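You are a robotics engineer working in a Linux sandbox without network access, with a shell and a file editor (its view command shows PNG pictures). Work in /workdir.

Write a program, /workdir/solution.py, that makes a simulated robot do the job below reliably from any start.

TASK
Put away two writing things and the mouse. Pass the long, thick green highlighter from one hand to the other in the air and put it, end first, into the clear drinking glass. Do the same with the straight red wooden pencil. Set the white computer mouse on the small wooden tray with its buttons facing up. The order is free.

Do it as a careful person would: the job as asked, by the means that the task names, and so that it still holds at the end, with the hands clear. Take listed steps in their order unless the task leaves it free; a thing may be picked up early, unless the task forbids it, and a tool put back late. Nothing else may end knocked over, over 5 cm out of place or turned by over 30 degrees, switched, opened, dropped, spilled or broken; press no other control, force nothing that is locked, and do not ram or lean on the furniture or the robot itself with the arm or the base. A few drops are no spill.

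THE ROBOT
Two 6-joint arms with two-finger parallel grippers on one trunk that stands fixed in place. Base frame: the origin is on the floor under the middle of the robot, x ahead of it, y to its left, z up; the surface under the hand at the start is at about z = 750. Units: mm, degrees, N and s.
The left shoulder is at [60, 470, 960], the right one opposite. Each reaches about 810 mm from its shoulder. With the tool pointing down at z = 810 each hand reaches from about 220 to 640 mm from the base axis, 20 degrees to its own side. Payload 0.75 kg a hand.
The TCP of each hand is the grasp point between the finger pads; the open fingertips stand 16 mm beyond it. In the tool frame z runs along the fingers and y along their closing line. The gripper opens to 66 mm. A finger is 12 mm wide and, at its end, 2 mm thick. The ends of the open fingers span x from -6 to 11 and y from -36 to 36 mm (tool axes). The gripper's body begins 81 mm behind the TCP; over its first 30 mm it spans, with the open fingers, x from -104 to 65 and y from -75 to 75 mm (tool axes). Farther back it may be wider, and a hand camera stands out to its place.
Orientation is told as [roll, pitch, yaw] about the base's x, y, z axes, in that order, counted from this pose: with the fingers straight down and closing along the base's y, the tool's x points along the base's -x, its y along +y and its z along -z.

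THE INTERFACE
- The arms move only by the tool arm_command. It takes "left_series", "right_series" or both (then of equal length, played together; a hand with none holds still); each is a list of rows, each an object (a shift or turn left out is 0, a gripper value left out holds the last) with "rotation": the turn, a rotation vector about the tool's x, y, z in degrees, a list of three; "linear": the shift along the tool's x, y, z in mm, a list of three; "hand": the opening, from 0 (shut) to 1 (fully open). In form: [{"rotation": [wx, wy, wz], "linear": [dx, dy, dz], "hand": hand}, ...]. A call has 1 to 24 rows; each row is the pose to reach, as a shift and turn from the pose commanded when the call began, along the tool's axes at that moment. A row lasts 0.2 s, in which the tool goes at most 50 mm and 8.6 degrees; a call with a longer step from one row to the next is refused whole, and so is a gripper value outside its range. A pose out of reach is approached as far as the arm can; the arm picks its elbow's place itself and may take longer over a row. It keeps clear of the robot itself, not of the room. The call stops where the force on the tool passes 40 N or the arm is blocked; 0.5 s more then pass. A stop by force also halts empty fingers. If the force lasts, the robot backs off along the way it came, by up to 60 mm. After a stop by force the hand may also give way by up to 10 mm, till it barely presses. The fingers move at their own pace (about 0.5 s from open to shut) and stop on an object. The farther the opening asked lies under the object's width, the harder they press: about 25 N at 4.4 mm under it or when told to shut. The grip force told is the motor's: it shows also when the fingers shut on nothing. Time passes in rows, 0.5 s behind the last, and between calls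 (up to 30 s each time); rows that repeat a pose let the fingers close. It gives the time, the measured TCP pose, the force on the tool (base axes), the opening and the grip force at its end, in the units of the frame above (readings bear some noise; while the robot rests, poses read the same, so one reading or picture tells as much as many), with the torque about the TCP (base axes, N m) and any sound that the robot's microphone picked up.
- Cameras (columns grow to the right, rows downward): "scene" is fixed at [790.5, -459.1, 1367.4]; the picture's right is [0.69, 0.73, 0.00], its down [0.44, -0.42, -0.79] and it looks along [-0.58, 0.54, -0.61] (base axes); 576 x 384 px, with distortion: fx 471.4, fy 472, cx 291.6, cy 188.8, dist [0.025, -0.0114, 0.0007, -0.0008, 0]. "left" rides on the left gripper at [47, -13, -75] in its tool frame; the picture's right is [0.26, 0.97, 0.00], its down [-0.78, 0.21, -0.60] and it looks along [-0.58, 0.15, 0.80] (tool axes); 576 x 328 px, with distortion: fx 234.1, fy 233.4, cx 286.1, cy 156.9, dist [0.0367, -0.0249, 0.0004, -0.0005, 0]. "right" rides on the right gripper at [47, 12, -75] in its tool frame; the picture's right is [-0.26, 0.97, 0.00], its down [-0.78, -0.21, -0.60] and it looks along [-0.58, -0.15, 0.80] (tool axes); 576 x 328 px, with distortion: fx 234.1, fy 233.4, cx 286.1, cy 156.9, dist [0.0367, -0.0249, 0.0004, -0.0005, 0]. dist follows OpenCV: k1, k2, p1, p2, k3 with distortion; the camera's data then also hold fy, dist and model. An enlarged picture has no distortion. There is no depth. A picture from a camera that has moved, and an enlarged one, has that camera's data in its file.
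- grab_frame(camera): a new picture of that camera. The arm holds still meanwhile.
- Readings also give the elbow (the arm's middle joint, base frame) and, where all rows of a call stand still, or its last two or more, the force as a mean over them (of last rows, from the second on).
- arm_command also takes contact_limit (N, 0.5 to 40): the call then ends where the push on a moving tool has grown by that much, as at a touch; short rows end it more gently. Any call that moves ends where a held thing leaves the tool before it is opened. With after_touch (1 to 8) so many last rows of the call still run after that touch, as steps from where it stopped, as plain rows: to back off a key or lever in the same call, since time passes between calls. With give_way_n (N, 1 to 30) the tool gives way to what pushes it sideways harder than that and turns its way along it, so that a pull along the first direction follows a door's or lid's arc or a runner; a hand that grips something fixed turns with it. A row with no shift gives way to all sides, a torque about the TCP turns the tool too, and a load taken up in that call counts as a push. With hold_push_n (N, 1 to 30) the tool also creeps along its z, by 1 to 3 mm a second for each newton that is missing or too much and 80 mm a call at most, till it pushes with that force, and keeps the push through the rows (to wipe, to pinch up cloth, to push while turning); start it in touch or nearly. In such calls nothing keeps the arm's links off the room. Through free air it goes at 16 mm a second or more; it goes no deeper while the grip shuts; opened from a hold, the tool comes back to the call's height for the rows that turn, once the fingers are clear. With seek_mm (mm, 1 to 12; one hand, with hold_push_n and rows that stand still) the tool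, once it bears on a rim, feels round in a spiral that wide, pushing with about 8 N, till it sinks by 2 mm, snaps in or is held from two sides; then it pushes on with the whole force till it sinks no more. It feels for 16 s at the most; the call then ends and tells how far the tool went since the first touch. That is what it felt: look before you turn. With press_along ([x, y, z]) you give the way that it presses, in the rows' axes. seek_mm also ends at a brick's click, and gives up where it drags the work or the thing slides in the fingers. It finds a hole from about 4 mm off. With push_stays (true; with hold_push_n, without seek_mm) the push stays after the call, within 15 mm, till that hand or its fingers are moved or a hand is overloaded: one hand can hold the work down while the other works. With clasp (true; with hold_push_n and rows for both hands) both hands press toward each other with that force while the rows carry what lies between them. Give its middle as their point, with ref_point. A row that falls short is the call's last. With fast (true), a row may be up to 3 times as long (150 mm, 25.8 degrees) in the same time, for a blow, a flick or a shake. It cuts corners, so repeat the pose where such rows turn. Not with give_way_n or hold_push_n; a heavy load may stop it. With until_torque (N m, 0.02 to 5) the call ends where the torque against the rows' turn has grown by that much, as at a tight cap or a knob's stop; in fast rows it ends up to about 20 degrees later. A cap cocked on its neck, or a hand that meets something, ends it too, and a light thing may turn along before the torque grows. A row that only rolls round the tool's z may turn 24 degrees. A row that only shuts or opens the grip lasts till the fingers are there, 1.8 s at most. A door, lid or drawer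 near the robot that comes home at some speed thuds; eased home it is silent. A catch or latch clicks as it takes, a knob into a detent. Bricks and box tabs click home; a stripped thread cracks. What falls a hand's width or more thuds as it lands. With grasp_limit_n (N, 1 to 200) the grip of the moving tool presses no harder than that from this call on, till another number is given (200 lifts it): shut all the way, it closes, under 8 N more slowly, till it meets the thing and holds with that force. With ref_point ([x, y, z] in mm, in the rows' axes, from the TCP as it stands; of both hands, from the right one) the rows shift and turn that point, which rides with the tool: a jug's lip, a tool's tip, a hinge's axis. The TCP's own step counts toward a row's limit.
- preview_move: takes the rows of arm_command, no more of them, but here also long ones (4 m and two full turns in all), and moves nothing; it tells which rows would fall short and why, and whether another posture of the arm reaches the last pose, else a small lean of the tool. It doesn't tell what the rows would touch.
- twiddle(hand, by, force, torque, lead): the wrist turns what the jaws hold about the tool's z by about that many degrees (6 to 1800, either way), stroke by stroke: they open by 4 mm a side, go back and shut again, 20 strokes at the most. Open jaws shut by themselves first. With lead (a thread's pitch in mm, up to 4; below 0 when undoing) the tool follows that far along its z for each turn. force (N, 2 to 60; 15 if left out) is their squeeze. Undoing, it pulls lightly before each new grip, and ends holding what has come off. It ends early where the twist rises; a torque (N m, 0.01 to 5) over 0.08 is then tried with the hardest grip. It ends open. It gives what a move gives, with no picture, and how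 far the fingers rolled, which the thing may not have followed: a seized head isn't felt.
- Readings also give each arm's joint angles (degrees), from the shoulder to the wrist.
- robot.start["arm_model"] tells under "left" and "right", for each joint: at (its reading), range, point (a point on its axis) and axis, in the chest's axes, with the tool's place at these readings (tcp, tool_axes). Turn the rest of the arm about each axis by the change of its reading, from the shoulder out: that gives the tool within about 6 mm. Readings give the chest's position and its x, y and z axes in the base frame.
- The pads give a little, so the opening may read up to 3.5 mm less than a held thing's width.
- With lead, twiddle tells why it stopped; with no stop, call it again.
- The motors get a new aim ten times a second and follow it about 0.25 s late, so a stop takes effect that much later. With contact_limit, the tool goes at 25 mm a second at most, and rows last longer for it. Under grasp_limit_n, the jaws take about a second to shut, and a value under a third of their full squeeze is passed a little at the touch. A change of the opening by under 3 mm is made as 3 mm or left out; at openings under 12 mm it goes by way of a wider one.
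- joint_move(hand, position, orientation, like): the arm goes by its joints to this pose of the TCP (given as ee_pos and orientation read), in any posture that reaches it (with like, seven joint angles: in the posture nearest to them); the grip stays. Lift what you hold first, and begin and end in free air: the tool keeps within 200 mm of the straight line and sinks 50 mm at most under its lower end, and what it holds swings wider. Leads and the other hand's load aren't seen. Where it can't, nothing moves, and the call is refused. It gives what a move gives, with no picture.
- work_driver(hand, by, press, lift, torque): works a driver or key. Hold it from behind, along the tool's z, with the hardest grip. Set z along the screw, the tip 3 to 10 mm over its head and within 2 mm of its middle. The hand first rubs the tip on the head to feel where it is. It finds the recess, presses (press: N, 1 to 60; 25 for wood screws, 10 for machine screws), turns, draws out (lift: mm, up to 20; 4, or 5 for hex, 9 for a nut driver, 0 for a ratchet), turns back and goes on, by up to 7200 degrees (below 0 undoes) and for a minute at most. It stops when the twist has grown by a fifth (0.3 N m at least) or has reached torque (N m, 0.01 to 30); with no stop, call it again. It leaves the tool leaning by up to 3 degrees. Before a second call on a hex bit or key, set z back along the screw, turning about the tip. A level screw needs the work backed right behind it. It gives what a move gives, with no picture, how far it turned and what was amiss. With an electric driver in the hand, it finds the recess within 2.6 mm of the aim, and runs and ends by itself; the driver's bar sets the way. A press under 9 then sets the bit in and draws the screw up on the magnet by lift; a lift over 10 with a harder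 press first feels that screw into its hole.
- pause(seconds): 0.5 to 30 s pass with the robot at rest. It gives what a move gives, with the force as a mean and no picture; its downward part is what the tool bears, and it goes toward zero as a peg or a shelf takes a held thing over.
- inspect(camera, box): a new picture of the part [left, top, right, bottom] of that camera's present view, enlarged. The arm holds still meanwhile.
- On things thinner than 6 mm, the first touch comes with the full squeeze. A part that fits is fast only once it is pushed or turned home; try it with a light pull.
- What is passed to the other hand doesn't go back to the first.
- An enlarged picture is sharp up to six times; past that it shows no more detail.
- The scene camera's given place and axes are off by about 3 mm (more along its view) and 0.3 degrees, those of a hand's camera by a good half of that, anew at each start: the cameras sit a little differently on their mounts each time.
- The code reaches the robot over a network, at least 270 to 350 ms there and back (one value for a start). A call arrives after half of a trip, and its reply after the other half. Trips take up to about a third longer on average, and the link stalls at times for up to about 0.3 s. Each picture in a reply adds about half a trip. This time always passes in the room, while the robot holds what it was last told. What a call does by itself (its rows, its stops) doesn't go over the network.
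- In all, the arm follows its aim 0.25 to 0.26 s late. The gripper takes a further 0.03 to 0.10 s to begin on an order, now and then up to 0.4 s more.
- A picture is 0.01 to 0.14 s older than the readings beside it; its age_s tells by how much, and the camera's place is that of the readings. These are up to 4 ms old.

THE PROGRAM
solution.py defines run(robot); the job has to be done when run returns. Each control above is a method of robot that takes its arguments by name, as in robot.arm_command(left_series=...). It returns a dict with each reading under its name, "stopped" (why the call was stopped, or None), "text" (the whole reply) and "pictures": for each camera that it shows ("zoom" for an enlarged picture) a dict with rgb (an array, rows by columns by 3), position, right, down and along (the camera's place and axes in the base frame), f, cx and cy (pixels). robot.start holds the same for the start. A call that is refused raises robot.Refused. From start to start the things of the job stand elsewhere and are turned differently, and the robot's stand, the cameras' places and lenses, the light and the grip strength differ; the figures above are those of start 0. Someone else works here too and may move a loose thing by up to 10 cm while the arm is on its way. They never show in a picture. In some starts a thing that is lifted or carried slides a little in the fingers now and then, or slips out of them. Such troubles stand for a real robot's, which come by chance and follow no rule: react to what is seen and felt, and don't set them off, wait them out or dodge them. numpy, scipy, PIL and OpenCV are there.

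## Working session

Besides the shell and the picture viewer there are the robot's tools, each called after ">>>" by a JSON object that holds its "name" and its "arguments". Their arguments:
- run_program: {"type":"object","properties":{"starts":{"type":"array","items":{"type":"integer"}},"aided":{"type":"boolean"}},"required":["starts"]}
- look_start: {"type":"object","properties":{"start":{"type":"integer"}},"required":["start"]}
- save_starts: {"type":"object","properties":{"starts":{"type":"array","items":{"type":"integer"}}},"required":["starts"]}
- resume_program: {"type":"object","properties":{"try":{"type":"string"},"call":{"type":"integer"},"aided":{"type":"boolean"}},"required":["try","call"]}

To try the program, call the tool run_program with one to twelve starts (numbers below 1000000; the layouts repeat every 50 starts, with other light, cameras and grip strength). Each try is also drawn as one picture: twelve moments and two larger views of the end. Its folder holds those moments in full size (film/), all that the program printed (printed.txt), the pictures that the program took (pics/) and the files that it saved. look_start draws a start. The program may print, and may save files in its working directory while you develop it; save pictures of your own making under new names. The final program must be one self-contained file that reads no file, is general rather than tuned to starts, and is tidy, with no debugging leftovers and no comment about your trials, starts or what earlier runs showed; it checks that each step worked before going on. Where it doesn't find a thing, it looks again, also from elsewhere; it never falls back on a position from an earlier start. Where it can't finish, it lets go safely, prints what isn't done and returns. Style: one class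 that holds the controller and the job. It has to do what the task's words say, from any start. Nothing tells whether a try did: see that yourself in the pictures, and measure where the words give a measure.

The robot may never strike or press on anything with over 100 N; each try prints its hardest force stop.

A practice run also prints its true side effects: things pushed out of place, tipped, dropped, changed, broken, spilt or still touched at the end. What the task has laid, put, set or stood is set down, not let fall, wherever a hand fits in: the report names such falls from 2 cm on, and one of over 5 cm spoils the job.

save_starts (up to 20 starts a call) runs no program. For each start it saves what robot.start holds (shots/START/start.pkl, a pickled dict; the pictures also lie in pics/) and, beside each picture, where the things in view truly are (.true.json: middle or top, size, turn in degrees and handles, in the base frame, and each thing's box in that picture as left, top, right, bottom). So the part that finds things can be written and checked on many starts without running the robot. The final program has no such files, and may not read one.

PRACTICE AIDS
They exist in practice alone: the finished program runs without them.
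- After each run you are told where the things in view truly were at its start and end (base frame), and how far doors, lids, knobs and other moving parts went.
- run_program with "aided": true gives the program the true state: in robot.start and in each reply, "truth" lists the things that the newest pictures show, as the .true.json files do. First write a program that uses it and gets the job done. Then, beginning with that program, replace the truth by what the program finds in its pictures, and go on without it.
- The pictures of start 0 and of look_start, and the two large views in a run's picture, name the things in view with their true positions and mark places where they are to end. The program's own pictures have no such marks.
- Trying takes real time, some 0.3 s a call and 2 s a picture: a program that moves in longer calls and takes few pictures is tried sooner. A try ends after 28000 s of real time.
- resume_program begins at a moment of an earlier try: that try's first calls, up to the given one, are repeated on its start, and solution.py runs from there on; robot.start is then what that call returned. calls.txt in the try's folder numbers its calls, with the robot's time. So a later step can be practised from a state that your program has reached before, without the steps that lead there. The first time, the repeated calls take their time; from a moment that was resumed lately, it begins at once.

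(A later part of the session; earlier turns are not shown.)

```bash
cd /workdir && cat src/c_pictures.py src/d_body.py
```

```text
# ---------------------------------------------------------------- pictures

def blurred(image, sigma):
    return cv2.GaussianBlur(image, (0, 0), sigma)


def gradient(image):
    return np.stack(np.gradient(image, axis=(0, 1)), -1)


def develop(picture):
    """Takes the distortion out of a picture and splits it into the shades that the things stand out in."""
    focal = np.array([picture["f"], picture.get("fy", picture["f"])])
    centre = np.array([picture["cx"], picture["cy"]])
    rgb = np.asarray(picture["rgb"], np.float32)
    if picture.get("dist") is not None:
        lens = np.array([[focal[0], 0, centre[0]], [0, focal[1], centre[1]], [0, 0, 1]])
        grid = cv2.initUndistortRectifyMap(lens, np.array(picture["dist"]), None, lens, rgb.shape[1::-1], cv2.CV_32FC1)
        rgb = cv2.remap(rgb, *grid, cv2.INTER_CUBIC, borderMode=cv2.BORDER_REPLICATE).clip(0)
    rgb = blurred(rgb, 0.7)
    grey = rgb.mean(2)
    rgb /= np.median(rgb[grey >= np.percentile(grey, 70)], 0) + 1
    red, green, blue = rgb.transpose(2, 0, 1)
    grey = rgb.mean(2)
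    dark = -np.log(grey + 0.08)
    shades = {
        "green": 3 * (green - np.maximum(red, blue)) / (green + red + 0.3),
        "red": 2 * (red - green) / (red + green + 0.3),
        "brown": 3 * (red - blue) / (red + blue + 0.3),
        "blue": blurred(30 * (blue - (red + green) / 2) / (grey + 0.5), 1).clip(-1, 1.5),
        "white": np.float32((grey > 0.35) & (np.ptp(rgb, axis=2) < 0.2 * grey + 0.03)),
        "dark": dark,
        "light": 2.5 * grey.clip(0, 1.15),
        "thread": 6 * cv2.morphologyEx(dark, cv2.MORPH_TOPHAT, np.ones((7, 7), np.uint8)),
    }
    axes = Rotation.from_matrix(np.c_[picture["right"], picture["down"], picture["along"]]).as_matrix()
    return Record(shades=shades, focal=focal, centre=centre, size=np.array(grey.shape[::-1]),
                  pose=frame(picture["position"], axes))


def pixels(view, points):
    """Where points that are given in the camera's axes show."""
    return points[..., :2] / np.maximum(points[..., 2:], 5) * view.focal + view.centre


def sample(image, where):
    where = where.astype(np.float32)
    return cv2.remap(image, where[..., 0], where[..., 1], cv2.INTER_LINEAR, borderMode=cv2.BORDER_REPLICATE)


def front_edge(view):
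    """The x at which the light top of the table begins."""
    xs, ys = np.arange(160, 360, 4), np.arange(-350, 351, 20)
    where = pixels(view, place(inv(view.pose), block(xs, ys, [TABLE])).reshape(len(xs), len(ys), 3))
    light = np.percentile(sample(view.shades["light"], where), 70, axis=1)
    return xs[np.argmax(light[3:] - light[:-3])] + 6


def trace(view, pose, edge):
    """Points along an edge of a thing at this pose before the camera, and the edge's normals in the picture."""
    points = edge.points
    flat = pixels(view, place(pose, points))
    if edge.kind == "outline":
        order = cv2.convexHull(flat.astype(np.float32), returnPoints=False)[:, 0]
        points, flat = points[np.r_[order, order[0]]], flat[np.r_[order, order[0]]]
    steps = np.diff(flat, axis=0)
    lengths = norm(steps, axis=1) + 1e-9
    ends = np.r_[0, np.cumsum(lengths)]
    marks = np.arange(0.5, ends[-1], max(1.0, ends[-1] / 1500))
    piece = np.searchsorted(ends, marks) - 1
    points = points[piece] + np.diff(points, axis=0)[piece] * ((marks - ends[piece]) / lengths[piece])[:, None]
    normals = steps[piece, ::-1] * [1, -1] / lengths[piece, None]
    seen = place(pose, points)
    shows = (seen[:, 2] > 25) & (np.abs(pixels(view, seen) - view.size / 2) < view.size / 2 - 5).all(1)
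    if edge.kind == "outline":
        shows &= (points[:, 0] > edge.span[0]) & (points[:, 0] < edge.span[1])
    elif edge.core is not None:
        facing = seen - place(pose, edge.core)
        shows &= (facing * seen).sum(1) < -0.42 * norm(facing, axis=1) * norm(seen, axis=1)
    keep = np.flatnonzero(shows)
    keep = keep[::max(1, round(np.sqrt(len(keep)) / 5))]
    return points[keep], normals[keep]


def edge_evidence(view, edge, where, normals, reach, blur, scale):
    """From 0 to 1: how much the picture looks like the edge, each half pixel along the normals."""
    offsets = np.arange(-2 * (reach + 12), 2 * (reach + 12) + 1) / 2
    rays = where[:, None] + offsets[:, None] * normals[:, None]
    sideways = normals[:, None, ::-1] * [-1, 1]
    strength = 0
    for shade in edge.shades:
        profile = sum(sample(view.shades[shade], rays + s * sideways) for s in (-1.2, 0, 1.2)) / 3
        if edge.kind == "line":
            profile = gaussian_filter1d(profile, blur + 0.3 * edge.width * scale)
            flank = int(min(3 + 2 * blur + 1.4 * edge.width * scale, 20))
            peak = profile - np.maximum(np.roll(profile, flank, 1), np.roll(profile, -flank, 1))
            answer = peak * (1 + blur) * (2 + 4 / edge.width)
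        else:
            answer = -gaussian_filter1d(profile, 2 * blur, order=1) * (blur + 1) * 7.5
        strength = strength + answer[:, 24:-24].clip(0)
    return strength / (strength + 0.5)


def best_shift(slopes, weights, evidence, start, reach, rng):
    """Searches the whitened state for the step that lays the most edge points on evidence."""
    _, gains, ways = np.linalg.svd(slopes * np.sqrt(weights / weights.sum())[:, None], full_matrices=False)
    count = max(1, np.count_nonzero(gains > 0.05))
    ways, spread = ways[:count], 1 / np.sqrt(1 + (4 * gains[:count] / reach) ** 2)
    effect, known, rows = ways @ slopes.T, ways @ start, np.arange(len(slopes))

    def best(steps):
        column = np.rint(2 * (steps @ effect + reach)).astype(int).clip(0, evidence.shape[1] - 1)
        return steps[np.argmax(evidence[rows, column] @ weights - 0.5 * ((known + steps) ** 2).sum(1))]

    step = np.zeros(count)
    for size in (1.3, 1, 0.5, 0.25):
        step = best(step + np.vstack([np.zeros(count), rng.normal(size=(800, count)) * spread * size]))
    for way in list(np.diag(spread)) * 2:
        step = best(step + np.linspace(-3, 3, 49)[:, None] * way)
    return step @ ways


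def plan_evidence(view, where, shade):
    """How much each of these places looks like a piece of an outline, for 16 ways that the outline may face."""
    ways = [direction(22.5 * k)[:2] for k in range(16)]
    plan = sample(view.shades[shade], where)
    plan = 3 * blurred(plan, 1) if shade == "blue" else 1.5 * blurred((plan - 0.1).clip(0), 0.8)
    plan -= blurred(plan, 5)
    if shade == "thread":
        return np.array([np.tanh(3 * plan)] * len(ways))
    slope = gradient(plan)
    evidence = np.array([np.tanh(-10 * slope @ way) for way in ways])
    if shade == "blue":  # a white thing's tint is faint, so the shadow round its foot counts as well
        curvature = gradient(gradient(blurred(sample(view.shades["dark"], where), 1.5)))
        evidence += [np.tanh(-150 * curvature @ way @ way) for way in ways]
    return evidence


def outline_scores(evidence, length, width, power):
    """For each inner cell of the plan: the mean evidence along an outline round it at its best turn, and that turn."""
    curve = oval(length, width, power, 20000)
    run = np.r_[0, np.cumsum(norm(np.diff(curve, axis=0), axis=1))]
    picks = np.searchsorted(run, np.linspace(0, run[-1], 49)[:-1] + 1).clip(1)
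    points, normals = curve[picks], (curve[picks] - curve[picks - 1])[:, ::-1] * [1, -1]
    rows, columns = np.subtract(evidence.shape[1:], 2 * PLAN_MARGIN)
    yaws = np.arange(0, 180, 180 if length == width else 3 if width < 20 else 6)
    scores = np.zeros((len(yaws), rows, columns), np.float32)
    for score, yaw in zip(scores, yaws):
        spin = turn(0, 0, yaw)[:2, :2].T
        for (i, j), normal in zip(np.rint(points @ spin / PLAN_CELL).astype(int) + PLAN_MARGIN, normals @ spin):
            score += evidence[round(heading(normal) / 22.5) % 16, i:i + rows, j:j + columns]
    return scores.max(0) / len(points), yaws[scores.argmax(0)]


def patches(view, camera, thing):
    """Yields the places on the table, the likeliest first, where the picture has an outline like the thing's."""
    shades, height, *shape = thing.patch
    xs, ys = np.arange(40, 840, PLAN_CELL), np.arange(-660, 660, PLAN_CELL)
    inner = slice(PLAN_MARGIN, -PLAN_MARGIN)
    seen = place(inv(camera), block(xs, ys, [TABLE + height])).reshape(len(xs), len(ys), 3)
    where = pixels(view, seen)
    inside = (seen[..., 2] > 25) & (np.abs(where - view.size / 2) < view.size / 2).all(2)
    for shade in shades.split():
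        score, yaw = outline_scores(np.float32(plan_evidence(view, where, shade) * inside), *shape)
        if "white" in shades:
            score *= 5 * (blurred(sample(view.shades["white"], where) * inside, 6)[inner, inner] - 0.8).clip(0)
        for _ in range(4):
            i, j = np.unravel_index(score.argmax(), score.shape)
            if score[i, j] > 0.15:
                yield frame((xs[inner][i], ys[inner][j], TABLE + thing.lift), turn(0, 0, yaw[i, j]))
            score[max(i - 20, 0):i + 21, max(j - 20, 0):j + 21] = 0


class DeskTidier:
    """Controls both arms and does the job."""

    def __init__(self, robot):
        self.robot = robot
        self.rng = np.random.default_rng(0)
        self.arms = {hand: self.model_arm(hand) for hand in HANDS}
        self.slots, spreads = {}, []
        for key, spread in [("scene", SCENE_ERROR), *((name, LYING) for name in THINGS),
                            *(((hand, part), spread) for hand in HANDS for part, spread in ARM_ERRORS.items())]:
            self.slots[key] = slice(len(spreads), len(spreads) + 6)
            spreads += spread
        self.mean, self.cov = np.zeros(len(spreads)), np.diag(np.square(spreads))
        self.anchors = {}  # the things whose place is known
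        self.takers = {}   # the hand that each pen has been passed to
        self.done = set()
        self.losses = dict.fromkeys(THINGS, 0)  # how often each thing was searched for in vain
        self.variety = 0   # a random cost on each option, so that a plan that keeps failing gives way to another
        self.overview = develop(robot.start["pictures"]["scene"])
        self.edge = front_edge(self.overview)
        self.inland = self.edge + INLAND
        self.parking = {hand: self.plan_parking(hand) for hand in HANDS}
        self.note(robot.start)

    # ------------------------------------------------------------ the robot's body

    def model_arm(self, hand):
        start = self.robot.start
        model = start["arm_model"][hand]
        chest = frame(start["chest position"], np.transpose(start["chest axes"]))
        points = place(chest, model["point"])[JOINTS]
        axes = np.array(model["axis"])[JOINTS] @ chest[:3, :3].T
        axes /= norm(axes, axis=1, keepdims=True)
        links = []
        for near, far, width in ((1, 2, 55), (2, 4, 40)):
            along = points[far] - points[near]
            across = np.cross(axes[1], along) / norm(along)
            box = block((0, 1), (-width, width), (-width, width)) @ np.array([along, across, axes[1]])
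            links.append(solid(points[near] + box))
        lens = develop(start["pictures"][hand]).pose
        return Record(
            points=points, axes=axes, links=links, shoulder=points[1],
            zero=np.array(model["at"])[JOINTS], limits=np.array(model["range"])[JOINTS].T,
            home=chest @ frame(model["tcp"], Rotation.from_matrix(np.transpose(model["tool_axes"])).as_matrix()),
            mount=inv(self.read_pose(start, hand)) @ lens, q=None,
            command=self.read_pose(start, hand), aim=np.array(start[hand + "_joint angles"])[JOINTS],
            sure=False, drive=np.zeros(6))

    @staticmethod
    def read_pose(reply, hand):
        axes = Rotation.from_euler("xyz", reply[hand + "_orientation"], degrees=True).as_matrix()
        return frame(reply[hand + "_ee_pos"], axes @ DOWN)

    def chain(self, hand, q):
        """The tool's pose, each joint's screw (velocity at the origin, spin; per degree) and each link's motion."""
        arm, motion = self.arms[hand], np.eye(4)
        motions = []
        for point, axis, angle in zip(arm.points, arm.axes, q - arm.zero):
            spin = turn(*axis * angle)
            motion = motion @ frame(point - spin @ point, spin)
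            motions.append(motion)
        motions = np.array(motions)
        axes = np.einsum("kij,kj->ki", motions[:, :3, :3], arm.axes)
        points = np.einsum("kij,kj->ki", motions[:, :3, :3], arm.points) + motions[:, :3, 3]
        return motion @ arm.home, np.radians(np.c_[np.cross(points, axes), axes].T), motions

    def invert(self, hand, pose, q):
        """The joint angles near q that give the pose, or None."""
        q = np.array(q, float)
        weight = np.array([1, 1, 1, 200, 200, 200])
        for _ in range(25):
            now, screws, _ = self.chain(hand, q)
            error = np.r_[pose[:3, 3] - now[:3, 3], Rotation.from_matrix(pose[:3, :3] @ now[:3, :3].T).as_rotvec()]
            error *= weight
            if norm(error) < 0.03:
                return q
            slope = np.vstack([screws[:3] + np.cross(screws[3:].T, now[:3, 3]).T, screws[3:]]) * weight[:, None]
            step = np.linalg.solve(slope.T @ slope + 0.003 * np.eye(6), slope.T @ error)
            q += step / max(1, np.abs(step).max() / 30)
            q[2] = max(q[2], self.arms[hand].limits[0, 2])
        return None

    def note(self, reply):
        """Takes in the readings of a reply."""
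        self.reading = reply
        for hand in HANDS:
            self.note_pose(hand, self.read_pose(reply, hand), np.array(reply[hand + "_joint angles"])[JOINTS])
        return reply

    def note_pose(self, hand, pose, rough):
        """Sharpens the joint angles by the pose. What is known of the arm's play fades as it moves."""
        arm = self.arms[hand]
        q = self.invert(hand, pose, rough)
        q = rough if q is None or np.abs(q - rough).max() > 3 else q
        if arm.q is not None:
            self.fade((hand, "play"), np.exp(-norm(q - arm.q) / 30), ARM_ERRORS["play"])
        arm.q = q

    def width(self, hand):
        return self.reading[hand + "_grip_width"]

    def solids(self, hand, q, width):
        """The fingers and the other convex parts of an arm, each with its pose."""
        tool, _, motions = self.chain(hand, q + self.mean[self.slots[hand, "joints"]])
        tool = tool @ nudge(self.mean[self.slots[hand, "play"]])
        return ([(tool @ frame((0, side * width / 2, 0)), body) for side, body in FINGERS.items()]
                + [(tool, body) for body in PALM] + list(zip(motions[1:3], self.arms[hand].links)))

    # ------------------------------------------------------------ the belief

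    def remember(self):
        return self.mean.copy(), self.cov.copy(), self.anchors.copy()

    def restore(self, belief):
        self.mean, self.cov, self.anchors = (part.copy() for part in belief)

    def fade(self, key, share, spread):
        """Keeps a share of what is known about one part of the state; the rest returns to the given spread."""
        slot = self.slots[key]
        self.mean[slot] *= share
        self.cov[slot] *= share
        self.cov[:, slot] *= share
        self.cov[slot, slot] += (1 - share ** 2) * np.diag(np.square(spread))

    def loosen(self, name, spread):
        self.cov[self.slots[name], self.slots[name]] += np.diag(np.square(spread))

    def lay(self, name, pose, spread=LYING):
        """From now on the thing is believed to rest at about this pose."""
        self.anchors[name] = Record(hand=None, pivot=pose, rest=np.eye(4))
        self.fade(name, 0, spread)

    def resting(self, name, pose):
        """The pose and the spread for a thing that has come down about here: on the table, or partly on another."""
        pose = lying(name, pose)
        plan = place(pose, THINGS[name].cloud)[:, :2]
        for each in self.anchors if name in HOMES else ():
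            under = self.cloud(each)
            if each != name and under[:, 2].max() < TABLE + 35 and cdist(plan, under[:, :2]).min() < 7:
                return raised(pose, 8), np.multiply(PROPPED, [1, 1, 1, 0.01 if name in PENS else 1, 1, 1])
        return pose, LYING

    def attach(self, name, in_tool, spread, hand):
        """From now on the thing is believed to ride with the hand; it may turn about the pads."""
        self.anchors[name] = Record(hand=hand, pivot=frame(PAD), rest=frame(-PAD) @ in_tool)
        self.fade(name, 0, spread)

    def bend(self, pose, slopes, key, state):
        """Applies one part of the state to a frame, and notes how the frame moves with it."""
        slot, bent = self.slots[key], pose @ nudge(state[self.slots[key]])
        spins = np.radians(pose[:3, :3])
        slopes[:, slot] = np.block([[pose[:3, :3], np.cross(bent[:3, 3], spins.T).T], [np.zeros((3, 3)), spins]])
        return bent, slopes

    def locate(self, name, state):
        """The true pose of a hand or a thing, and its screw for each entry of the state."""
        slopes = np.zeros((6, len(self.mean)))
        if name in HANDS:
            slot = self.slots[name, "joints"]
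            tool, slopes[:, slot], _ = self.chain(name, self.arms[name].q + state[slot])
            return self.bend(tool, slopes, (name, "play"), state)
        anchor = self.anchors[name]
        parent, slopes = self.locate(anchor.hand, state) if anchor.hand else (np.eye(4), slopes)
        pose, slopes = self.bend(parent @ anchor.pivot, slopes, name, state)
        return pose @ anchor.rest, slopes

    def locate_camera(self, view, state):
        if view.camera == "scene":
            return self.bend(view.pose, np.zeros((6, len(self.mean))), "scene", state)
        tool, slopes = self.locate(view.camera, state)
        return self.bend(tool @ self.arms[view.camera].mount, slopes, (view.camera, "lens"), state)

    def pose(self, name):
        return self.locate(name, self.mean)[0]

    def spot(self, name):
        return self.pose(name)[:3, 3]

    def cloud(self, name):
        return place(self.pose(name), THINGS[name].cloud)

    def holder(self, name):
        return self.anchors[name].hand if name in self.anchors else None

    def load(self, hand):
        return next((name for name in self.anchors if self.holder(name) == hand), None)

    def free_hands(self):
        return [hand for hand in HANDS if not self.load(hand)]

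    def in_tool(self, name):
        return inv(self.pose(self.holder(name))) @ self.pose(name)

    def hidden(self, camera, eye, name, points, screens=OPAQUE):
        """Which of the thing's points, in the base frame, the robot or one of these things hides from a camera."""
        bodies = []
        for hand in HANDS:
            parts = self.solids(hand, self.arms[hand].q, self.width(hand))
            bodies += parts[:2] if hand == camera else parts
        bodies += [(self.pose(each), OPAQUE[each]) for each in screens if each != name and each in self.anchors]
        return screened(bodies, eye, points)

    def edges_in_view(self, view, names, state):
        """The visible edges of the named things or hands, and how they shift in the picture with the state."""
        camera, camera_slopes = self.locate_camera(view, state)
        found = []
        for index, name in enumerate(names):
            pose, slopes = self.locate(name, state)
            edges = finger_edges(self.width(name)) if name in HANDS else THINGS[name].edges
            for edge in edges:
                points, normals = trace(view, inv(camera) @ pose, edge)
                points = place(pose, points)
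                if len(points) and name not in HANDS:
                    shows = ~self.hidden(view.camera, camera[:3, 3], name, points)
                    points, normals = points[shows], normals[shows]
                if len(points) < 3:
                    continue
                seen = place(inv(camera), points)
                sideways = normals * view.focal / seen[:, 2:]
                pull = np.c_[sideways, -(sideways * seen[:, :2]).sum(1) / seen[:, 2]] @ camera[:3, :3].T
                scale = view.focal[0] / seen[:, 2].mean()
                swell = np.zeros((len(points), len(names)))
                swell[:, index] = (0.4 + 0.2 * scale) * (edge.kind != "line")
                found.append(Record(
                    name=name, edge=edge, where=pixels(view, seen), normals=normals, scale=scale, swell=swell,
                    slopes=np.c_[pull, np.cross(points, pull)] @ (slopes - camera_slopes)))
        return found

    def match(self, view, names):
        """Fits the belief to a picture without adopting the result. Tells how well each thing is borne out."""
        root, size = np.linalg.cholesky(self.cov), len(self.mean)
        state, reach = np.zeros(size + len(names)), None  # whitened; the tail swells each thing's outline
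        for stage in range(5):
            edges = self.edges_in_view(view, names, self.mean + root @ state[:size])
            if not edges:
                return Record(support={}, score=0, surprise=0, edges=[])
            slopes = np.vstack([np.c_[e.slopes @ root, e.swell] for e in edges])
            least = 3 + max(e.scale for e in edges)
            reach = int(np.clip(2.5 * norm(slopes, axis=1).max() if stage == 0 else reach / 2.5, least, 70))
            blur = np.clip(reach / 14, 0.8, 3)
            evidence = np.vstack([
                edge_evidence(view, e.edge, e.where + (e.swell @ state[size:])[:, None] * e.normals,
                              e.normals, reach, blur, e.scale) for e in edges])
            counts = np.concatenate([[len(e.where)] * len(e.where) for e in edges])
            noise = np.concatenate([[0.5 + 0.25 * e.scale] * len(e.where) for e in edges])
            step = np.zeros_like(state)
            if stage < 3:
                step = best_shift(slopes, 4 / np.sqrt(counts), evidence, state, reach, self.rng)
            offsets = np.linspace(-reach, reach, evidence.shape[1])
            for _ in range(4):
                window = np.exp(-0.5 * ((offsets - (slopes @ step)[:, None]) / (blur + noise[:, None])) ** 2)
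                votes = (evidence / (1 - evidence)) ** 3 * window
                measured = votes @ offsets / (votes.sum(1) + 1e-9)
                quality = (evidence * window).max(1) * np.exp(-0.1 * ((measured - slopes @ step) / noise) ** 2)
                weights = quality ** 2 / noise ** 2 / np.maximum(1, counts / 12)
                precision = np.eye(len(state)) + slopes.T @ (slopes * weights[:, None])
                step = np.linalg.solve(precision, slopes.T @ (weights * measured) - state)
            state = state + step
        for edge, good in zip(edges, np.split(quality, np.cumsum([len(e.where) for e in edges]))):
            edge.quality = good
        support = {}
        for name in {e.name for e in edges}:
            own = [e.quality for e in edges if e.name == name]
            if sum(map(len, own)) >= 15:
                support[name] = np.average([np.mean(q > 0.3) for q in own], weights=[len(q) ** 0.5 for q in own])
        cov = root @ inv(precision)[:size, :size] @ root.T
        return Record(mean=self.mean + root @ state[:size], cov=(cov + cov.T) / 2, support=support, edges=edges,
                      surprise=state[:size] @ state[:size], score=quality @ (4 / np.sqrt(counts)) - 0.5 * state @ state)

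    def absorb(self, view, names, searches=1):
        """Refines the belief by those of the named things that the picture bears out, and returns them."""
        names = list(names)
        while names:
            fit = max((self.match(view, names) for _ in range(searches)), key=lambda fit: fit.score)
            names = [name for name in names if name in fit.support]
            weakest = min(names, key=fit.support.get, default=None)
            if names and fit.support[weakest] >= GOOD_SUPPORT and fit.surprise < MOST_SURPRISE:
                self.mean, self.cov = fit.mean, fit.cov
                return names
            names = [name for name in names if name != weakest]
        return []
```

```bash
cd /workdir && cat src/a_geometry.py src/b_shapes.py; cat build.sh; cat dev/phantoms.py
```

```text
"""Puts the mouse on the tray, and passes the highlighter and the pencil into the glass.

One Gaussian belief holds what is not known exactly: the offsets of the joints and the cameras,
and where the things lie on the table or sit in the fingers. Each picture refines it by fitting
the things' edges. Poses are 4 x 4 frames; lengths are in mm and angles in degrees.
"""
import itertools
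from functools import partial
from types import SimpleNamespace as Record

import cv2
import numpy as np
from numpy.linalg import inv, norm
from scipy.ndimage import gaussian_filter1d
from scipy.spatial import ConvexHull
from scipy.spatial.distance import cdist
from scipy.spatial.transform import Rotation

HANDS = ("left", "right")
JOINTS = [0, 1, 3, 4, 5, 6]  # the real joints among the seven readings
TABLE = 750.0
FULL_OPENING = 66.0
FINGERTIP = 16.0  # how far the fingers reach beyond the TCP
DOWN = np.diag([-1.0, 1.0, -1.0])  # the tool's axes at roll = pitch = yaw = 0


# ---------------------------------------------------------------- geometry

def turn(*vector):
    return cv2.Rodrigues(np.radians(np.array(vector, float)))[0]


def frame(origin=(0, 0, 0), axes=np.eye(3)):
    pose = np.eye(4)
    pose[:3, :3], pose[:3, 3] = axes, origin
    return pose


def nudge(six):
    """The frame of a shift and a rotation vector."""
    return frame(six[:3], turn(*six[3:]))


def between(start, end):
    """The shift and rotation vector, in the start's axes, that lead to the end."""
    step = inv(start) @ end
    return np.r_[step[:3, 3], Rotation.from_matrix(step[:3, :3]).as_rotvec(degrees=True)]


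def place(pose, points):
    return np.asarray(points, float) @ pose[:3, :3].T + pose[:3, 3]


def heading(vector):
    return np.degrees(np.arctan2(vector[1], vector[0]))


def direction(azimuth, elevation=0):
    return turn(0, 0, azimuth) @ turn(0, -elevation, 0)[:, 0]


def raised(pose, height):
    return frame((0, 0, height)) @ pose


def other(hand):
    return HANDS[1 - HANDS.index(hand)]


def block(xs, ys, zs):
    return np.array(list(itertools.product(xs, ys, zs)), float)


def ring(x, radius, count=24):
    """A closed circle round the x axis."""
    angle = np.linspace(0, 2 * np.pi, count + 1)
    return np.c_[np.full(count + 1, x), radius * np.cos(angle), radius * np.sin(angle)]


def solid(corners):
    """A convex body: its corners, its face planes and points along its edges."""
    hull = ConvexHull(corners)
    sides = np.unique(np.sort(np.vstack([hull.simplices[:, pair] for pair in ([0, 1], [1, 2], [2, 0])])), axis=0)
    cloud = np.vstack([np.linspace(a, b, 2 + int(norm(a - b) / 45)) for a, b in hull.points[sides]])
    return Record(corners=hull.points[hull.vertices], planes=np.unique(hull.equations.round(4), axis=0),
                  cloud=np.unique(cloud.round(1), axis=0))


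def outside(body, points):
    """How far, at least, each point lies outside a convex solid."""
    return (points @ body.planes[:, :3].T + body.planes[:, 3]).max(-1)


def screened(bodies, eye, points):
    """Whether one of these posed solids, grown by what its place may be off, stands between the eye and each point."""
    covered = np.zeros(len(points), bool)
    for pose, body in bodies:
        own_eye, own_points = place(inv(pose), eye), place(inv(pose), points)
        margin = 1 + 0.006 * norm(own_eye - body.corners.mean(0))
        rate = (own_points - own_eye) @ body.planes[:, :3].T + 1e-9
        crossing = (margin - body.planes[:, :3] @ own_eye - body.planes[:, 3]) / rate
        entry, way_out = np.where(rate < 0, crossing, 0).max(1), np.where(rate > 0, crossing, 1).min(1)
        covered |= entry.clip(0) < way_out.clip(None, 1)
    return covered


# ---------------------------------------------------------------- shapes

def outline(shade, points, span=(-np.inf, np.inf)):
    """The silhouette of a convex part that is strong in a shade, as far as it lies in a span of x."""
    return Record(kind="outline", shades=shade.split(), points=points, span=span)


def border(shade, points, core=None):
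    """A fixed curve with the shade on one side. It shows where it faces away from its core."""
    return Record(kind="border", shades=[shade], points=np.array(points, float), core=core)


def line(width, points, core=None):
    """A thin dark line."""
    return Record(kind="line", shades=["dark"], points=np.array(points, float), core=core, width=width)


def band(shade, x, radius, side):
    """The end of a pen's coloured stretch, which goes on to the given side."""
    return border(shade, ring(x, radius)[::-side], (x, 0, 0))


def oval(length, width, power, count):
    """A closed curve between an ellipse (power 2) and a rectangle."""
    angle = np.linspace(0, 2 * np.pi, count + 1)
    circle = np.c_[np.cos(angle), np.sin(angle)]
    return np.sign(circle) * np.abs(circle) ** (2 / power) * [length / 2, width / 2]


def mouse_top(plan):
    """The points of the mouse's dome over these places; x points to the buttons."""
    share = (np.abs(plan / [55.4, 28.3]) ** 3.3).sum(1) ** (1 / 3.3)
    return np.c_[plan, 3.5 + (16 - plan[:, 0] / 58) * (1 - share.clip(0, 1) ** 2.75) ** (1 / 2.75)]


MOUSE_SHELL = np.vstack([mouse_top(oval(110.8, 56.6, 3.3, 36) * size) for size in (1, 0.99, 0.96, 0.9, 0.8, 0.6, 0.3)])
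MARKER_BARREL = np.vstack([ring(-54, 7.4), ring(56, 8.1), ring(58.6, 7), ring(59.7, 4.5)])
OPAQUE = {"mouse": solid(MOUSE_SHELL[::3]), "highlighter": solid(np.vstack([ring(-61, 8, 8), ring(61, 8, 8)]))}
GLASS_RIM = ring(91.5, 39, 48)[:, [1, 2, 0]]
TRAY_BOX = block((-59.6, 59.6), (-39.6, 39.6), (0.3, 11.5))

# lift: height of the thing's origin when it lies on the table
# opening, loose: of the fingers, to pick it up and to let it go
# grips: how far behind its middle and how high over its underside the fingertips close, the best first
# stub: how much of a pen stays behind the fingers of the hand that takes it over
# patch: shades, height, length, width and squareness of the outline to search for
THINGS = {
    "highlighter": Record(
        lift=8.5, length=122, girth=17, opening=31, loose=31, stub=18,
        grips=[(25, 0), (42, 0), (5, 0), (25, 3), (42, 3)], patch=("green", 8.5, 114, 17, 10),
        cloud=np.vstack([ring(x, 8.5, 6) for x in np.linspace(-61, 61, 13)]),
        edges=[outline("green", MARKER_BARREL, (-50, 54)), outline("green", MARKER_BARREL, (57, 62)),
               band("green", -54, 7.4, 1), band("green", 14.3, 8, -1), band("green", 17.9, 8, 1)]),
    "pencil": Record(
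        lift=4, length=174, girth=8, opening=22, loose=24, stub=28,
        grips=[(25, 0), (45, 0), (5, 0), (62, 0)], patch=("red", 4, 133, 8, 10),
        cloud=np.vstack([ring(x, 4, 4) for x in np.linspace(-87, 87, 22)]),
        edges=[outline("red", np.vstack([ring(-63, 3.2), ring(72.3, 3.2)]), (-61, 67)),
               outline("red", np.vstack([ring(-85.8, 3.5), ring(-77.3, 3.5)])),
               band("red", -63, 3.2, 1), band("red", 72.3, 3.2, -1)]),
    "mouse": Record(
        lift=0, girth=58, opening=66, loose=60.8, grips=[(4, 0), (4, 3), (18, 0), (18, 3), (4, 6)],
        patch=("blue white", 9, 112, 58, 2.8), cloud=MOUSE_SHELL[::2],
        edges=[*(outline("blue light dark", MOUSE_SHELL, span) for span in ((-60, -35), (-35, 35), (35, 60))),
               line(0.5, mouse_top(np.linspace((12.2, -22), (12.2, 22), 13)), (12, 0, -25)),
               line(0.5, mouse_top(np.linspace((13, 0), (48, 0), 10)), (20, 0, -60))]),
    "tray": Record(
        lift=0, patch=("brown", 8, 120, 80, 20), cloud=block(np.linspace(-60, 60, 13), np.linspace(-40, 40, 9), [12]),
        edges=[outline("brown", TRAY_BOX, span) for span in ((-61, -59), (-59, 59), (59, 61))]),
    "glass": Record(
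        lift=0, patch=("thread", 91.5, 78, 78, 2),
        cloud=np.vstack([ring(z, 40)[:, [1, 2, 0]] for z in (30, 50, 70, 92)]),
        edges=[line(2.5, GLASS_RIM[start:start + 17], (0, 0, -9000)) for start in (0, 16, 32)]),
}

FINGER_SECTIONS = ((16, -3, 9, 0, 2), (-15, -13, 18, 2, 17), (-55, -25, 33, 6, 27), (-76, -25, 33, 6, 27))
FINGER = np.vstack([block(s[1:3], s[3:5], s[:1]) for s in FINGER_SECTIONS])  # y counts from the pad
FINGERS = {side: solid(FINGER * [1, side, 1]) for side in (1, -1)}
FINGER_EDGE = np.array([[-10.4, 2.3, -10], [-1.3, -0.1, 16], [8, -0.1, 16], [8.3, 1.4, 16], [13.2, 14.1, -10]])
PALM = [solid(corners) for corners in (
    block((-35, 35), (-75, 75), (-103, -78)),      # rail
    block((-104, -30), (-28, 28), (-145, -92)),    # box on the back
    block((35, 70), (-30, 30), (-100, -70)),       # camera
    block((-38, 38), (-45, 45), (-240, -103)))]    # wrist


def finger_edges(width):
    """The outlines of both fingers as the hand's own camera sees them."""
    points = FINGER_EDGE + [0, width / 2, 0]
    return [border("dark", points), border("dark", points[::-1] * [1, -1, 1])]


def lying(name, pose):
    """The pose of a thing that lies on the table right under this one."""
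    return frame((*pose[:2, 3], TABLE + THINGS[name].lift), turn(0, 0, heading(pose[:3, 0])))


PENS = ("highlighter", "pencil")
HOMES = {"mouse": "tray", "highlighter": "glass", "pencil": "glass"}
GLASS_FLOOR, GLASS_TOP = 12.0, 92.0
FLOOR_BORE, TOP_BORE = 31.0, 37.0  # the glass's inner radii
TRAY_HALF = (60.0, 40.0)  # half its length and width
TRAY_SEAT = 9.0  # between the tray's floor and its rim, on which the ends of the mouse come to rest
PAD = np.array([3.0, 0.0, 7.0])  # the middle of the pads in the tool's frame
STAND_FRONT, STAND_TOP = 178.0, 838.0  # of the robot's own stand, which carries the arms
STAND = solid(block((-STAND_FRONT, STAND_FRONT), (-600, 600), (0, STAND_TOP)))
STAND_EDGE = block([STAND_FRONT], range(-600, 601, 15), [STAND_TOP])
CLUTTER = block(range(355, 500, 35), range(-600, 601, 30), [TABLE + 65])  # x counts from the table's front edge
INLAND = 150  # from the table's front edge to the middle of its free part

HOVER = 45      # height of the fingertips for the look before a grasp
TOUCH = 2.5     # how far under the table the fingertips are aimed, to be sure that they reach it
CARRY = 36      # height at which a thing is carried over the table
BACK_OFF = 55   # how far a hand stays back from a pen before it takes it and after it lets go
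OVER_RIM = 120  # from the floor of the glass to where a pen's lower end starts its way in
RELAY_COST = 7  # of setting a thing down on the way, to take it anew
ATTEMPTS = 7    # for each thing
SEARCHES = 3    # of the whole table with the hands' cameras, for each thing

GRASP_ROOM = 110  # a mouse whose middle is nearer to the robot's stand may have to be pushed away from it
PUSH_POINTS = [(39, 8), (33, 12), (28, 16)]  # where the fingertips start that push: beside its middle, over the table

# Standard deviations of shifts and turns
SCENE_ERROR = [4, 4, 6, 0.35, 0.35, 0.35]
ARM_ERRORS = {"joints": [2, 1.2, 1.2, 4, 2.5, 4], "lens": [1.3, 1.3, 2.5, 0.2, 0.2, 0.2],
              "play": [0.8, 0.8, 0.8, 0.12, 0.12, 0.12]}
LYING = [6, 6, 0.1, 0.1, 0.1, 5]
PROPPED = [8, 8, 6, 7, 7, 6]
NUDGED = [1.5, 1.5, 0, 0, 0, 1.5]
GRIPPED = [2, 0.4, 1.5, 1, 3, 1]
SLID = np.array([4, 0.2, 2.5, 0.5, 5, 0.5])
LEANING = [4, 7, 7, 0.1, 9, 9]
SEATED = [4, 4, 3, 2, 3, 4]

# Each view's azimuth from the arm's own, elevation, distance and spin
CALIBRATION_VIEWS = [(0, 75, 360, 0), (10, 80, 290, 70), (-35, 52, 300, 20),
                     (0, 88, 260, -20), (35, 52, 300, -30), (0, 70, 280, -80)]

PLAN_CELL = 2.0      # things are searched for in a plan of the table with cells of this size
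PLAN_MARGIN = 50     # cells along the plan's sides in which no thing's middle is looked for
HAND_SIGHT = 540     # the distance up to which a hand's camera tells one thing from another
GOOD_SUPPORT = 0.62  # share of a thing's visible edges that a picture has to show
MOST_SURPRISE = 45   # squared standard deviations by which one picture may move the belief


#!/bin/bash
cd /workdir; cat src/[a-g]_*.py > solution.py; [ "$1" = final ] || cat dev/tail.py >> solution.py; python3 -m py_compile solution.py
import glob,re,json,numpy as np,collections
NAME={'highlighter':'highlighter','pencil':'pencil','drinking glass':'glass','computer mouse':'mouse','wooden tray':'tray'}
T={}
for n in range(40):
    T[n]={NAME[t['name']]:np.array(t['centre'][:2]) for t in json.load(open(glob.glob('shots/%d/pics/*scene.true.json'%n)[0]))['things'] if t['name'] in NAME}
for name in ('glass','tray'):
    S=collections.defaultdict(list)
    for f in sorted(glob.glob('runs/0[2-4]*/dbg.txt')):
        run,s=re.match(r'runs/(\d+)_start(\d+)',f).groups()
        if int(run)<28 or name not in T[int(s)%50]: continue
        for l in open(f):
            m=re.search(r'adopt %s (\w+) (True|False)  \[ *([-\d.]+) +([-\d.]+) +[-\d.]+ *\] sup ([\d.]+)'%name,l)
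            if m:
                p=np.array([float(m[3]),float(m[4])]); d=np.linalg.norm(p-T[int(s)%50][name])
                S['scene' if m[1]=='scene' else 'hand','true' if d<20 else 'near' if d<150 else 'far'].append((float(m[5]),m[2],run,s,p.tolist()))
    for k,v in sorted(S.items()):
        v.sort(); print(name,k,len(v),[x[0] for x in v][:25] if k[1]=='true' else [(x[0],x[1][0],x[2],x[3],x[4]) for x in v][-9:])
```

```bash
cd /workdir && cat src/e_moving.py; cat dev/s.py
```

```text
    # ------------------------------------------------------------ planning moves

    def posture(self, hand, pose, near=None):
        """The joint readings at which the tool truly has this pose, or None where the arm can't take it well."""
        arm, offsets = self.arms[hand], self.mean[self.slots[hand, "joints"]]
        pose = pose @ inv(nudge(self.mean[self.slots[hand, "play"]]))
        wrist = place(pose, place(inv(arm.home), arm.points[4])) - arm.shoulder
        if not 170 < norm(wrist) < norm(np.diff(arm.points[[1, 2, 4]], axis=0), axis=1).sum():
            return None
        if near is None:
            seed = np.array([arm.zero[0], 30, 80, 0, 70, 0.0])
            seed[0] += arm.axes[0, 2] * (heading(wrist) - heading(arm.points[4] - arm.shoulder))
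            twist = self.chain(hand, seed)[0][:3, :3].T @ pose[:3, :3]
            seed[5] = (arm.axes[5] @ arm.home[:3, 2]) * heading([twist[0, 0] + twist[1, 1], twist[1, 0] - twist[0, 1]])
        q = self.invert(hand, pose, seed if near is None else near + offsets)
        if q is None:
            return None
        q = (q - offsets + 180) % 360 - 180
        within = (q > arm.limits[0] + 4).all() and (q < arm.limits[1] - 4).all()
        return q if within and q[2] > 27 and q[4] > 14 and abs(q[3]) < 130 else None

    @staticmethod
    def strain(q):
        """A cost for a stretched elbow, a straight wrist and joints near their ends."""
        if q is None:
            return np.inf
        excess = [(50 - q[2]) / 15, (44 - q[2]) / 4, (40 - q[4]) / 12,
                  3 * (q[1] - 63), (abs(q[5]) - 130) / 15, (abs(q[3]) - 70) / 25]
        return np.clip(excess, 0, None).sum()

    def obstacles(self, hand, but=(), other_q=None):
        """Points of all that this hand has to keep clear of."""
        things = [self.cloud(name) for name in self.anchors if name not in but and self.holder(name) != hand]
        if other(hand) not in but:
            q = self.arms[other(hand)].q if other_q is None else other_q
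            things += [place(pose, body.cloud) for pose, body in self.solids(other(hand), q, self.width(other(hand)))]
        return np.vstack([STAND_EDGE, CLUTTER + (self.edge, 0, 0), *things])

    def clearance(self, hand, q, obstacles, width=None):
        """The gap between the arm with its load and the obstacles, and their height over the table.

        The robot keeps off its own stand by its readings, so the hand has to clear that also as it is read.
        """
        parts = self.solids(hand, q, self.width(hand) if width is None else width)
        tool, gripper = parts[len(FINGERS)][0], parts[:len(FINGERS) + len(PALM)]
        misreading = self.chain(hand, q)[0] @ inv(tool)
        as_read = [(misreading @ pose, body) for pose, body in gripper]
        points = np.vstack([place(pose, body.corners) for pose, body in parts])
        gaps = [outside(body, place(inv(pose), obstacles)).min() for pose, body in parts]
        gaps += [outside(body, place(inv(pose), STAND_EDGE)).min() for pose, body in as_read]
        gaps += [outside(STAND, place(pose, body.corners)).min() for pose, body in as_read]
        if self.load(hand):
            carried = place(tool @ self.in_tool(self.load(hand)), THINGS[self.load(hand)].cloud)
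            points = np.vstack([points, carried])
            gaps.append(cdist(carried, obstacles).min())
        return np.array([min(*gaps, outside(STAND, points).min()), points[:, 2].min() - TABLE])

    def cost(self, hand, pose, obstacles, width=None, least_gap=8):
        """How awkward and how tight a pose is; infinite where it can't be taken."""
        q = self.posture(hand, pose)
        if q is None:
            return np.inf
        gap, height = self.clearance(hand, q, obstacles, width)
        return self.strain(q) + max(0, least_gap + 15 - gap) / 5 if gap > least_gap and height > -4 else np.inf

    def cheapest(self, options, further_cost):
        """Of (cost, option) pairs, the option with the lowest total cost, or None; and that cost."""
        best, lowest = None, np.inf
        options = [(cost + self.variety * self.rng.random(), option) for cost, option in options]
        for cost, option in sorted(options, key=lambda pair: pair[0]):
            if cost >= lowest:
                break
            total = cost + further_cost(option)
            if total < lowest:
                best, lowest = option, total
        return best, lowest

    def plan_parking(self, hand):
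        """Where a free hand waits: ahead of its shoulder, or aside if it would hide the table from the scene camera."""
        shoulder, eye = self.arms[hand].shoulder, self.overview.pose[:3, 3]
        table = block(self.inland + np.arange(-120, 151, 30), range(-330, 331, 30), [TABLE])
        options = []
        for outward, reach in ((0, 240), (-25, 190), (50, 220)):
            pose = frame(shoulder, turn(0, 0, outward * np.sign(shoulder[1]))) @ frame((reach, 0, 120), DOWN)
            covered = screened(self.solids(hand, self.posture(hand, pose), FULL_OPENING), eye, table).mean()
            options.append((covered + 0.05 * bool(outward), pose))
        return min(options, key=lambda pair: pair[0])[1]

    def straight(self, hand, start, end, pace):
        """Postures along the tool's straight line, gathering and losing speed gently; None if it can't be kept."""
        first, last = self.chain(hand, start)[0], self.chain(hand, end)[0]
        steps = 1 + int(max(norm(last[:3, 3] - first[:3, 3]) / pace, norm(end - start) / 6))
        path = []
        for share in (1 - np.cos(np.linspace(0, np.pi, steps + 1)[1:])) / 2:
            blend = start + share * (end - start)
            pose = frame(first[:3, 3] + share * (last[:3, 3] - first[:3, 3]), self.chain(hand, blend)[0][:3, :3])
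            q = self.invert(hand, pose, blend)
            if q is None or q[4] < min(12, start[4] - 2) or np.abs(q - blend).max() > 45:
                return None
            if (q != q.clip(*self.arms[hand].limits)).any():
                return None
            path.append(q)
        return path

    def low_detours(self, hand, start, end):
        """Lists of postures that keep a load level and low along a lane of the table, the shortest way first."""
        first, last = (self.chain(hand, q)[0] for q in (start, end))
        ways = []
        for lane, shares, twist in itertools.product(self.edge + np.linspace(31, 260, 10),
                                                     itertools.combinations(np.linspace(0, 1, 6), 2), (0, -75, 75)):
            spots = [(lane, *raised(first + share * (last - first), 10)[1:3, 3]) for share in shares]
            length = norm(np.diff([first[:3, 3], *spots, last[:3, 3]], axis=0), axis=1).sum()
            ways.append((length + abs(twist), shares, spots, twist))
        for _, shares, spots, twist in sorted(ways):
            vias = []
            for share, spot in zip(shares, spots):
                q = start + share * (end - start)
                axes = self.chain(hand, q)[0][:3, :3]
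                level = turn(*np.degrees(np.cross(axes @ first[2, :3], (0, 0, 1))))
                vias.append(self.invert(hand, frame(spot, turn(0, 0, twist) @ level @ axes), q))
            if all(via is not None and via[2] > 27 for via in vias):
                yield vias

    def detours(self, hand, start, end):
        """Lists of postures to pass on the way: none, then round by the side, then over the top, ever wider."""
        yield []
        if self.load(hand) == "mouse":
            yield from self.low_detours(hand, start, end)
        for angle in (6, 12, 20, 30):
            start_up, middle_up, end_up = (q + [0, -angle, 0, 0, min(angle, 118 - q[4]), 0]
                                           for q in (start, (start + end) / 2, end))
            yield from ([middle_up], [end_up], [start_up], [start_up, end_up])
        for wide in range(0, 120, 2):
            shifts = map(frame, self.rng.uniform((-wide, -wide, 40), (wide, wide, 160), (2, 3)))
            vias = [self.invert(hand, shift @ self.chain(hand, q)[0], q) for shift, q in zip(shifts, (start, end))]
            yield [via for via in vias if via is not None]

    # ------------------------------------------------------------ moving

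    def lag(self, hand, q, drive):
        """How far each joint's aim has to lead it against friction; drive is -1 to 1, the way it is to go."""
        tool, screws, _ = self.chain(hand, q)
        lever = np.degrees(screws[2, 1] + np.cross(screws[3:, 1], place(tool, (0, 0, -120)))[2])
        ahead = np.array([0.2, -0.15, 0.2, 0.3, 0.37, 0.27])
        back = np.array([-0.23, 0.0054 * lever, -1.05, -0.22, -0.37, -0.33])
        return (ahead + back) / 2 + drive * (ahead - back) / 2

    def went_through(self, hand, reply):
        """Takes in the reply to a move. After a stop, the poses last commanded are only roughly known."""
        self.note(reply)
        if not reply["stopped"] and "out of reach" not in reply["text"]:
            return True
        for each in HANDS if reply["stopped"] else [hand]:
            arm = self.arms[each]
            arm.command, arm.aim, arm.sure = self.read_pose(reply, each), arm.q, False
        return False

    def send(self, hand, aims):
        """Commands the tool through these poses."""
        arm = self.arms[hand]
        poses = [arm.command]
        for aim in aims:
            start, step = poses[-1], between(poses[-1], aim)
            pieces = 1 + int(max(norm(step[:3]) / 45, norm(step[3:]) / 6.8))
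            poses += [start @ nudge(step * (k + 1) / pieces) for k in range(pieces)]
        for first in range(1, len(poses), 20):
            steps = [between(arm.command, pose) for pose in poses[first:first + 20]]
            reply = self.robot.arm_command(**{hand + "_series": [
                {"linear": step[:3].tolist(), "rotation": step[3:].tolist()} for step in steps]})
            arm.command = poses[first:first + 20][-1]
            arrived = self.went_through(hand, reply) and norm(reply[hand + "_ee_pos"] - arm.command[:3, 3]) < 60
            arm.sure &= arrived
            self.check_grips()
            if not arrived:
                raise RuntimeError(f"the {hand} arm fell short of its aim: {reply['stopped'] or 'out of reach'}")

    def steer(self, hand, path, leads):
        """Moves the joints along a path with their aims ahead by these leads. Their slack is first taken up gently."""
        arm = self.arms[hand]
        slack = arm.q + leads[0] - arm.aim
        aims = [arm.aim + share * slack for share in (0.55, 0.82, 0.95) if np.abs(slack).max() > 0.5]
        aims += list(np.add(path, leads))
        arm.aim = aims[-1]
        self.send(hand, [self.chain(hand, q)[0] for q in aims + aims[-1:]])

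    def follow(self, hand, path):
        """Moves the joints along a path, making up for their friction."""
        arm, leads = self.arms[hand], []
        for index, q in enumerate(path):
            change = path[min(index + 1, len(path) - 1)] - (path[index - 1] if index else arm.q)
            arm.drive = np.where(np.abs(change) > 0.1, np.sign(change), arm.drive)
            leads.append(self.lag(hand, q, arm.drive))
        self.steer(hand, path, leads)

    def settle(self, hand, pose, tolerance):
        """Corrects what friction has left over. A joint that turns back stays short at first, so as not to hunt."""
        arm, trim = self.arms[hand], np.zeros(6)
        for _ in range(6):
            goal, miss = self.posture(hand, pose, arm.q), between(self.pose(hand), pose)
            if goal is None or (norm(miss[:3]) < tolerance and norm(miss[3:]) < 0.8 * tolerance):
                return
            error = goal - arm.q
            drive = np.where(np.abs(error) > [0.05, 0.07, 0.08, 0.12, 0.12, 0.25], np.sign(error), 0)
            short = drive * [0.03, 0.2, 0.3, 0.05, 0.18, 0.05]
            trim = np.where(drive == arm.drive, trim + error.clip(-0.6, 0.6), -short) * np.abs(drive)
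            arm.drive = drive
            self.steer(hand, [goal], [self.lag(hand, goal, drive) + trim])

    def relax(self, hand):
        """Lets the arm rest where it is, so that it no longer presses on what it touches."""
        self.arms[hand].drive = np.zeros(6)
        self.follow(hand, [self.arms[hand].q])

    def slide(self, hand, pose, tolerance=None, pace=8):
        """A short, slow, straight move near things."""
        arm = self.arms[hand]
        goal = self.posture(hand, pose, arm.q)
        path = None if goal is None or np.abs(goal - arm.q).max() > 60 else self.straight(hand, arm.q, goal, pace)
        if path is None:
            raise RuntimeError(f"the {hand} hand can't get there in a straight line")
        self.follow(hand, path)
        if tolerance:
            self.settle(hand, pose, tolerance)

    def jump(self, hand, q):
        """A move by the joints in free air, after which the commanded pose is known."""
        arm = self.arms[hand]
        aim = q + self.lag(hand, q, 0)
        pose = self.chain(hand, aim)[0]
        angles = Rotation.from_matrix(pose[:3, :3] @ DOWN).as_euler("xyz", degrees=True)
        reply = self.robot.joint_move(hand=hand, position=pose[:3, 3].tolist(), orientation=angles.tolist(),
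                                      like=np.insert(q, 2, 0).tolist())
        arm.command, arm.aim, arm.sure, arm.drive = pose, aim, True, np.zeros(6)
        self.went_through(hand, reply)

    def travel(self, hand, pose, but=()):
        """Goes to a pose by a way that keeps clear of the things, the table and the other arm."""
        arm, goal = self.arms[hand], self.posture(hand, pose)
        if goal is None:
            raise RuntimeError(f"the {hand} hand can't reach the place")
        if not arm.sure:
            self.jump(hand, arm.q)
        obstacles = self.obstacles(hand, but)
        ends = [(self.chain(hand, q)[0][:3, 3], self.clearance(hand, q, obstacles)) for q in (arm.q, goal)]

        def clear(q):
            """Only near an end of the way that is tight itself may the way be tight."""
            spot = self.chain(hand, q)[0][:3, 3]
            needed = np.min([(20, 60), *(room + (norm(spot - end) / 15, 0) for end, room in ends)], 0) - 3
            return (self.clearance(hand, q, obstacles) > needed).all()

        for vias in self.detours(hand, arm.q, goal):
            stops = [arm.q, *vias, goal]
            legs = [self.straight(hand, a, b, 18 if self.load(hand) else 26) for a, b in zip(stops, stops[1:])]
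            if all(legs) and all(map(clear, sum(legs, []))):
                return self.follow(hand, sum(legs, []))
        raise RuntimeError(f"the {hand} hand has no clear way")

    def grip(self, hand, width):
        """Opens or shuts the fingers, once more if a stop has halted them."""
        rows = [{"hand": float(np.clip(width / FULL_OPENING, 0, 1))}] * 3
        if not any(self.went_through(hand, self.robot.arm_command(**{hand + "_series": rows})) for _ in range(2)):
            raise RuntimeError(f"the {hand} fingers were stopped")

    def open_wide(self, hand):
        if self.width(hand) < FULL_OPENING - 1.5:
            self.grip(hand, FULL_OPENING)

    def check_grips(self):
        """Raises if a thing has slipped out. It is then first looked for on the table under its last place."""
        for hand in HANDS:
            name = self.load(hand)
            if name and self.width(hand) < 0.35 * THINGS[name].girth:
                self.lay(name, *self.resting(name, self.pose(name)))
                raise RuntimeError(f"the {name} has left the {hand} hand")

    def parked(self, hand):
        return norm(self.spot(hand) - self.parking[hand][:3, 3]) < 40

    def park(self, hand):
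        if not self.parked(hand):
            self.travel(hand, self.parking[hand])

    def make_room(self, hand, spot):
        """Takes a hand out of the way of a place. With a load it stays over the table, and as low as it is."""
        if not self.load(hand):
            return self.park(hand)
        pose, obstacles = self.pose(hand), self.obstacles(hand)
        places = [np.array([self.inland + x, y, pose[2, 3]]) for x in (-50, 10) for y in range(-300, 301, 50)]
        options = [(max(0, 220 - norm((each - spot)[:2])) / 20 + norm(each - pose[:3, 3]) / 300,
                    frame(each, pose[:3, :3])) for each in places]
        aside, _ = self.cheapest(options, lambda aside: self.cost(hand, aside, obstacles))
        if aside is not None:
            self.travel(hand, aside)

    def withdraw(self, hand, height):
        """Raises the hand straight up, as far of this height as the arm can."""
        arm = self.arms[hand]
        self.follow(hand, self.straight(hand, arm.q, self.lifted(hand, height), 10) or [arm.q])

    def lifted(self, hand, height):
        arm = self.arms[hand]
        q = self.posture(hand, raised(self.pose(hand), height), arm.q)
        return arm.q + np.array([0, -1, 0, 0, 1, 0]) * height / 9 if q is None else q

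"""summary of anomalies: s.py RUN [starts]"""
import sys,glob,re,numpy as np
run=sys.argv[1]
ds=sorted(glob.glob(f'/workdir/runs/{int(run):03d}_start*'),key=lambda d:int(d.split('start')[1]))
for d in ds:
    if sys.argv[2:] and d.split('start')[1] not in sys.argv[2:]: continue
    print('==',d.split('/')[-1]); last={}; cal=False
    for l in open(d+'/dbg.txt'):
        l=l.rstrip(); tag=l[:l.find(']')+1]
        if 'CAL' in l: cal=True
        nums=lambda t:np.array(re.findall(r'-?\d+\.?\d*',t),float)
        if '!!' in l:
            m=l.split('] ',2)[-1]
            if last.get('err')!=(tag,m): print(l[:170])
            last['err']=(tag,m)
        elif 'STOP' in l or 'Traceback' in l or 'Error' in l or 'set_aside' in l or 'NOTE' in l: print(l[:200])
        elif ' attach ' in l: last[l.split('attach ')[1][:4]]=None
        elif ' held ' in l:
            n=l.split('held ')[1][:4]; v=nums(l.split('held ')[1].split("('map")[0])
            p=last.get(n)
            if p is not None:
                da=(v[3]-p[3]+180)%360-180
                if np.abs(v[:3]-p[:3]).max()>3 or abs(da)>4: print(tag,'slid',n,(v[:3]-p[:3]).round(1),'%.0f deg'%da)
            last[n]=v
        elif '] slide ' in l:
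            v=nums(l.split('miss')[1].split('q')[0])
            if np.abs(v[:3]).max()>4: print(l[:170])
        elif ' see ' in l and cal:
            m=re.search(r'sur (\d+)',l)
            if m and int(m[1])>20: print(l[:190])
        elif ' adopt ' in l and cal and ' True ' in l and 'HOME' not in l: print(l[:150])
        elif ' adopt ' in l and 'HOME' in l and ' False ' in l: print(l[:100])
```

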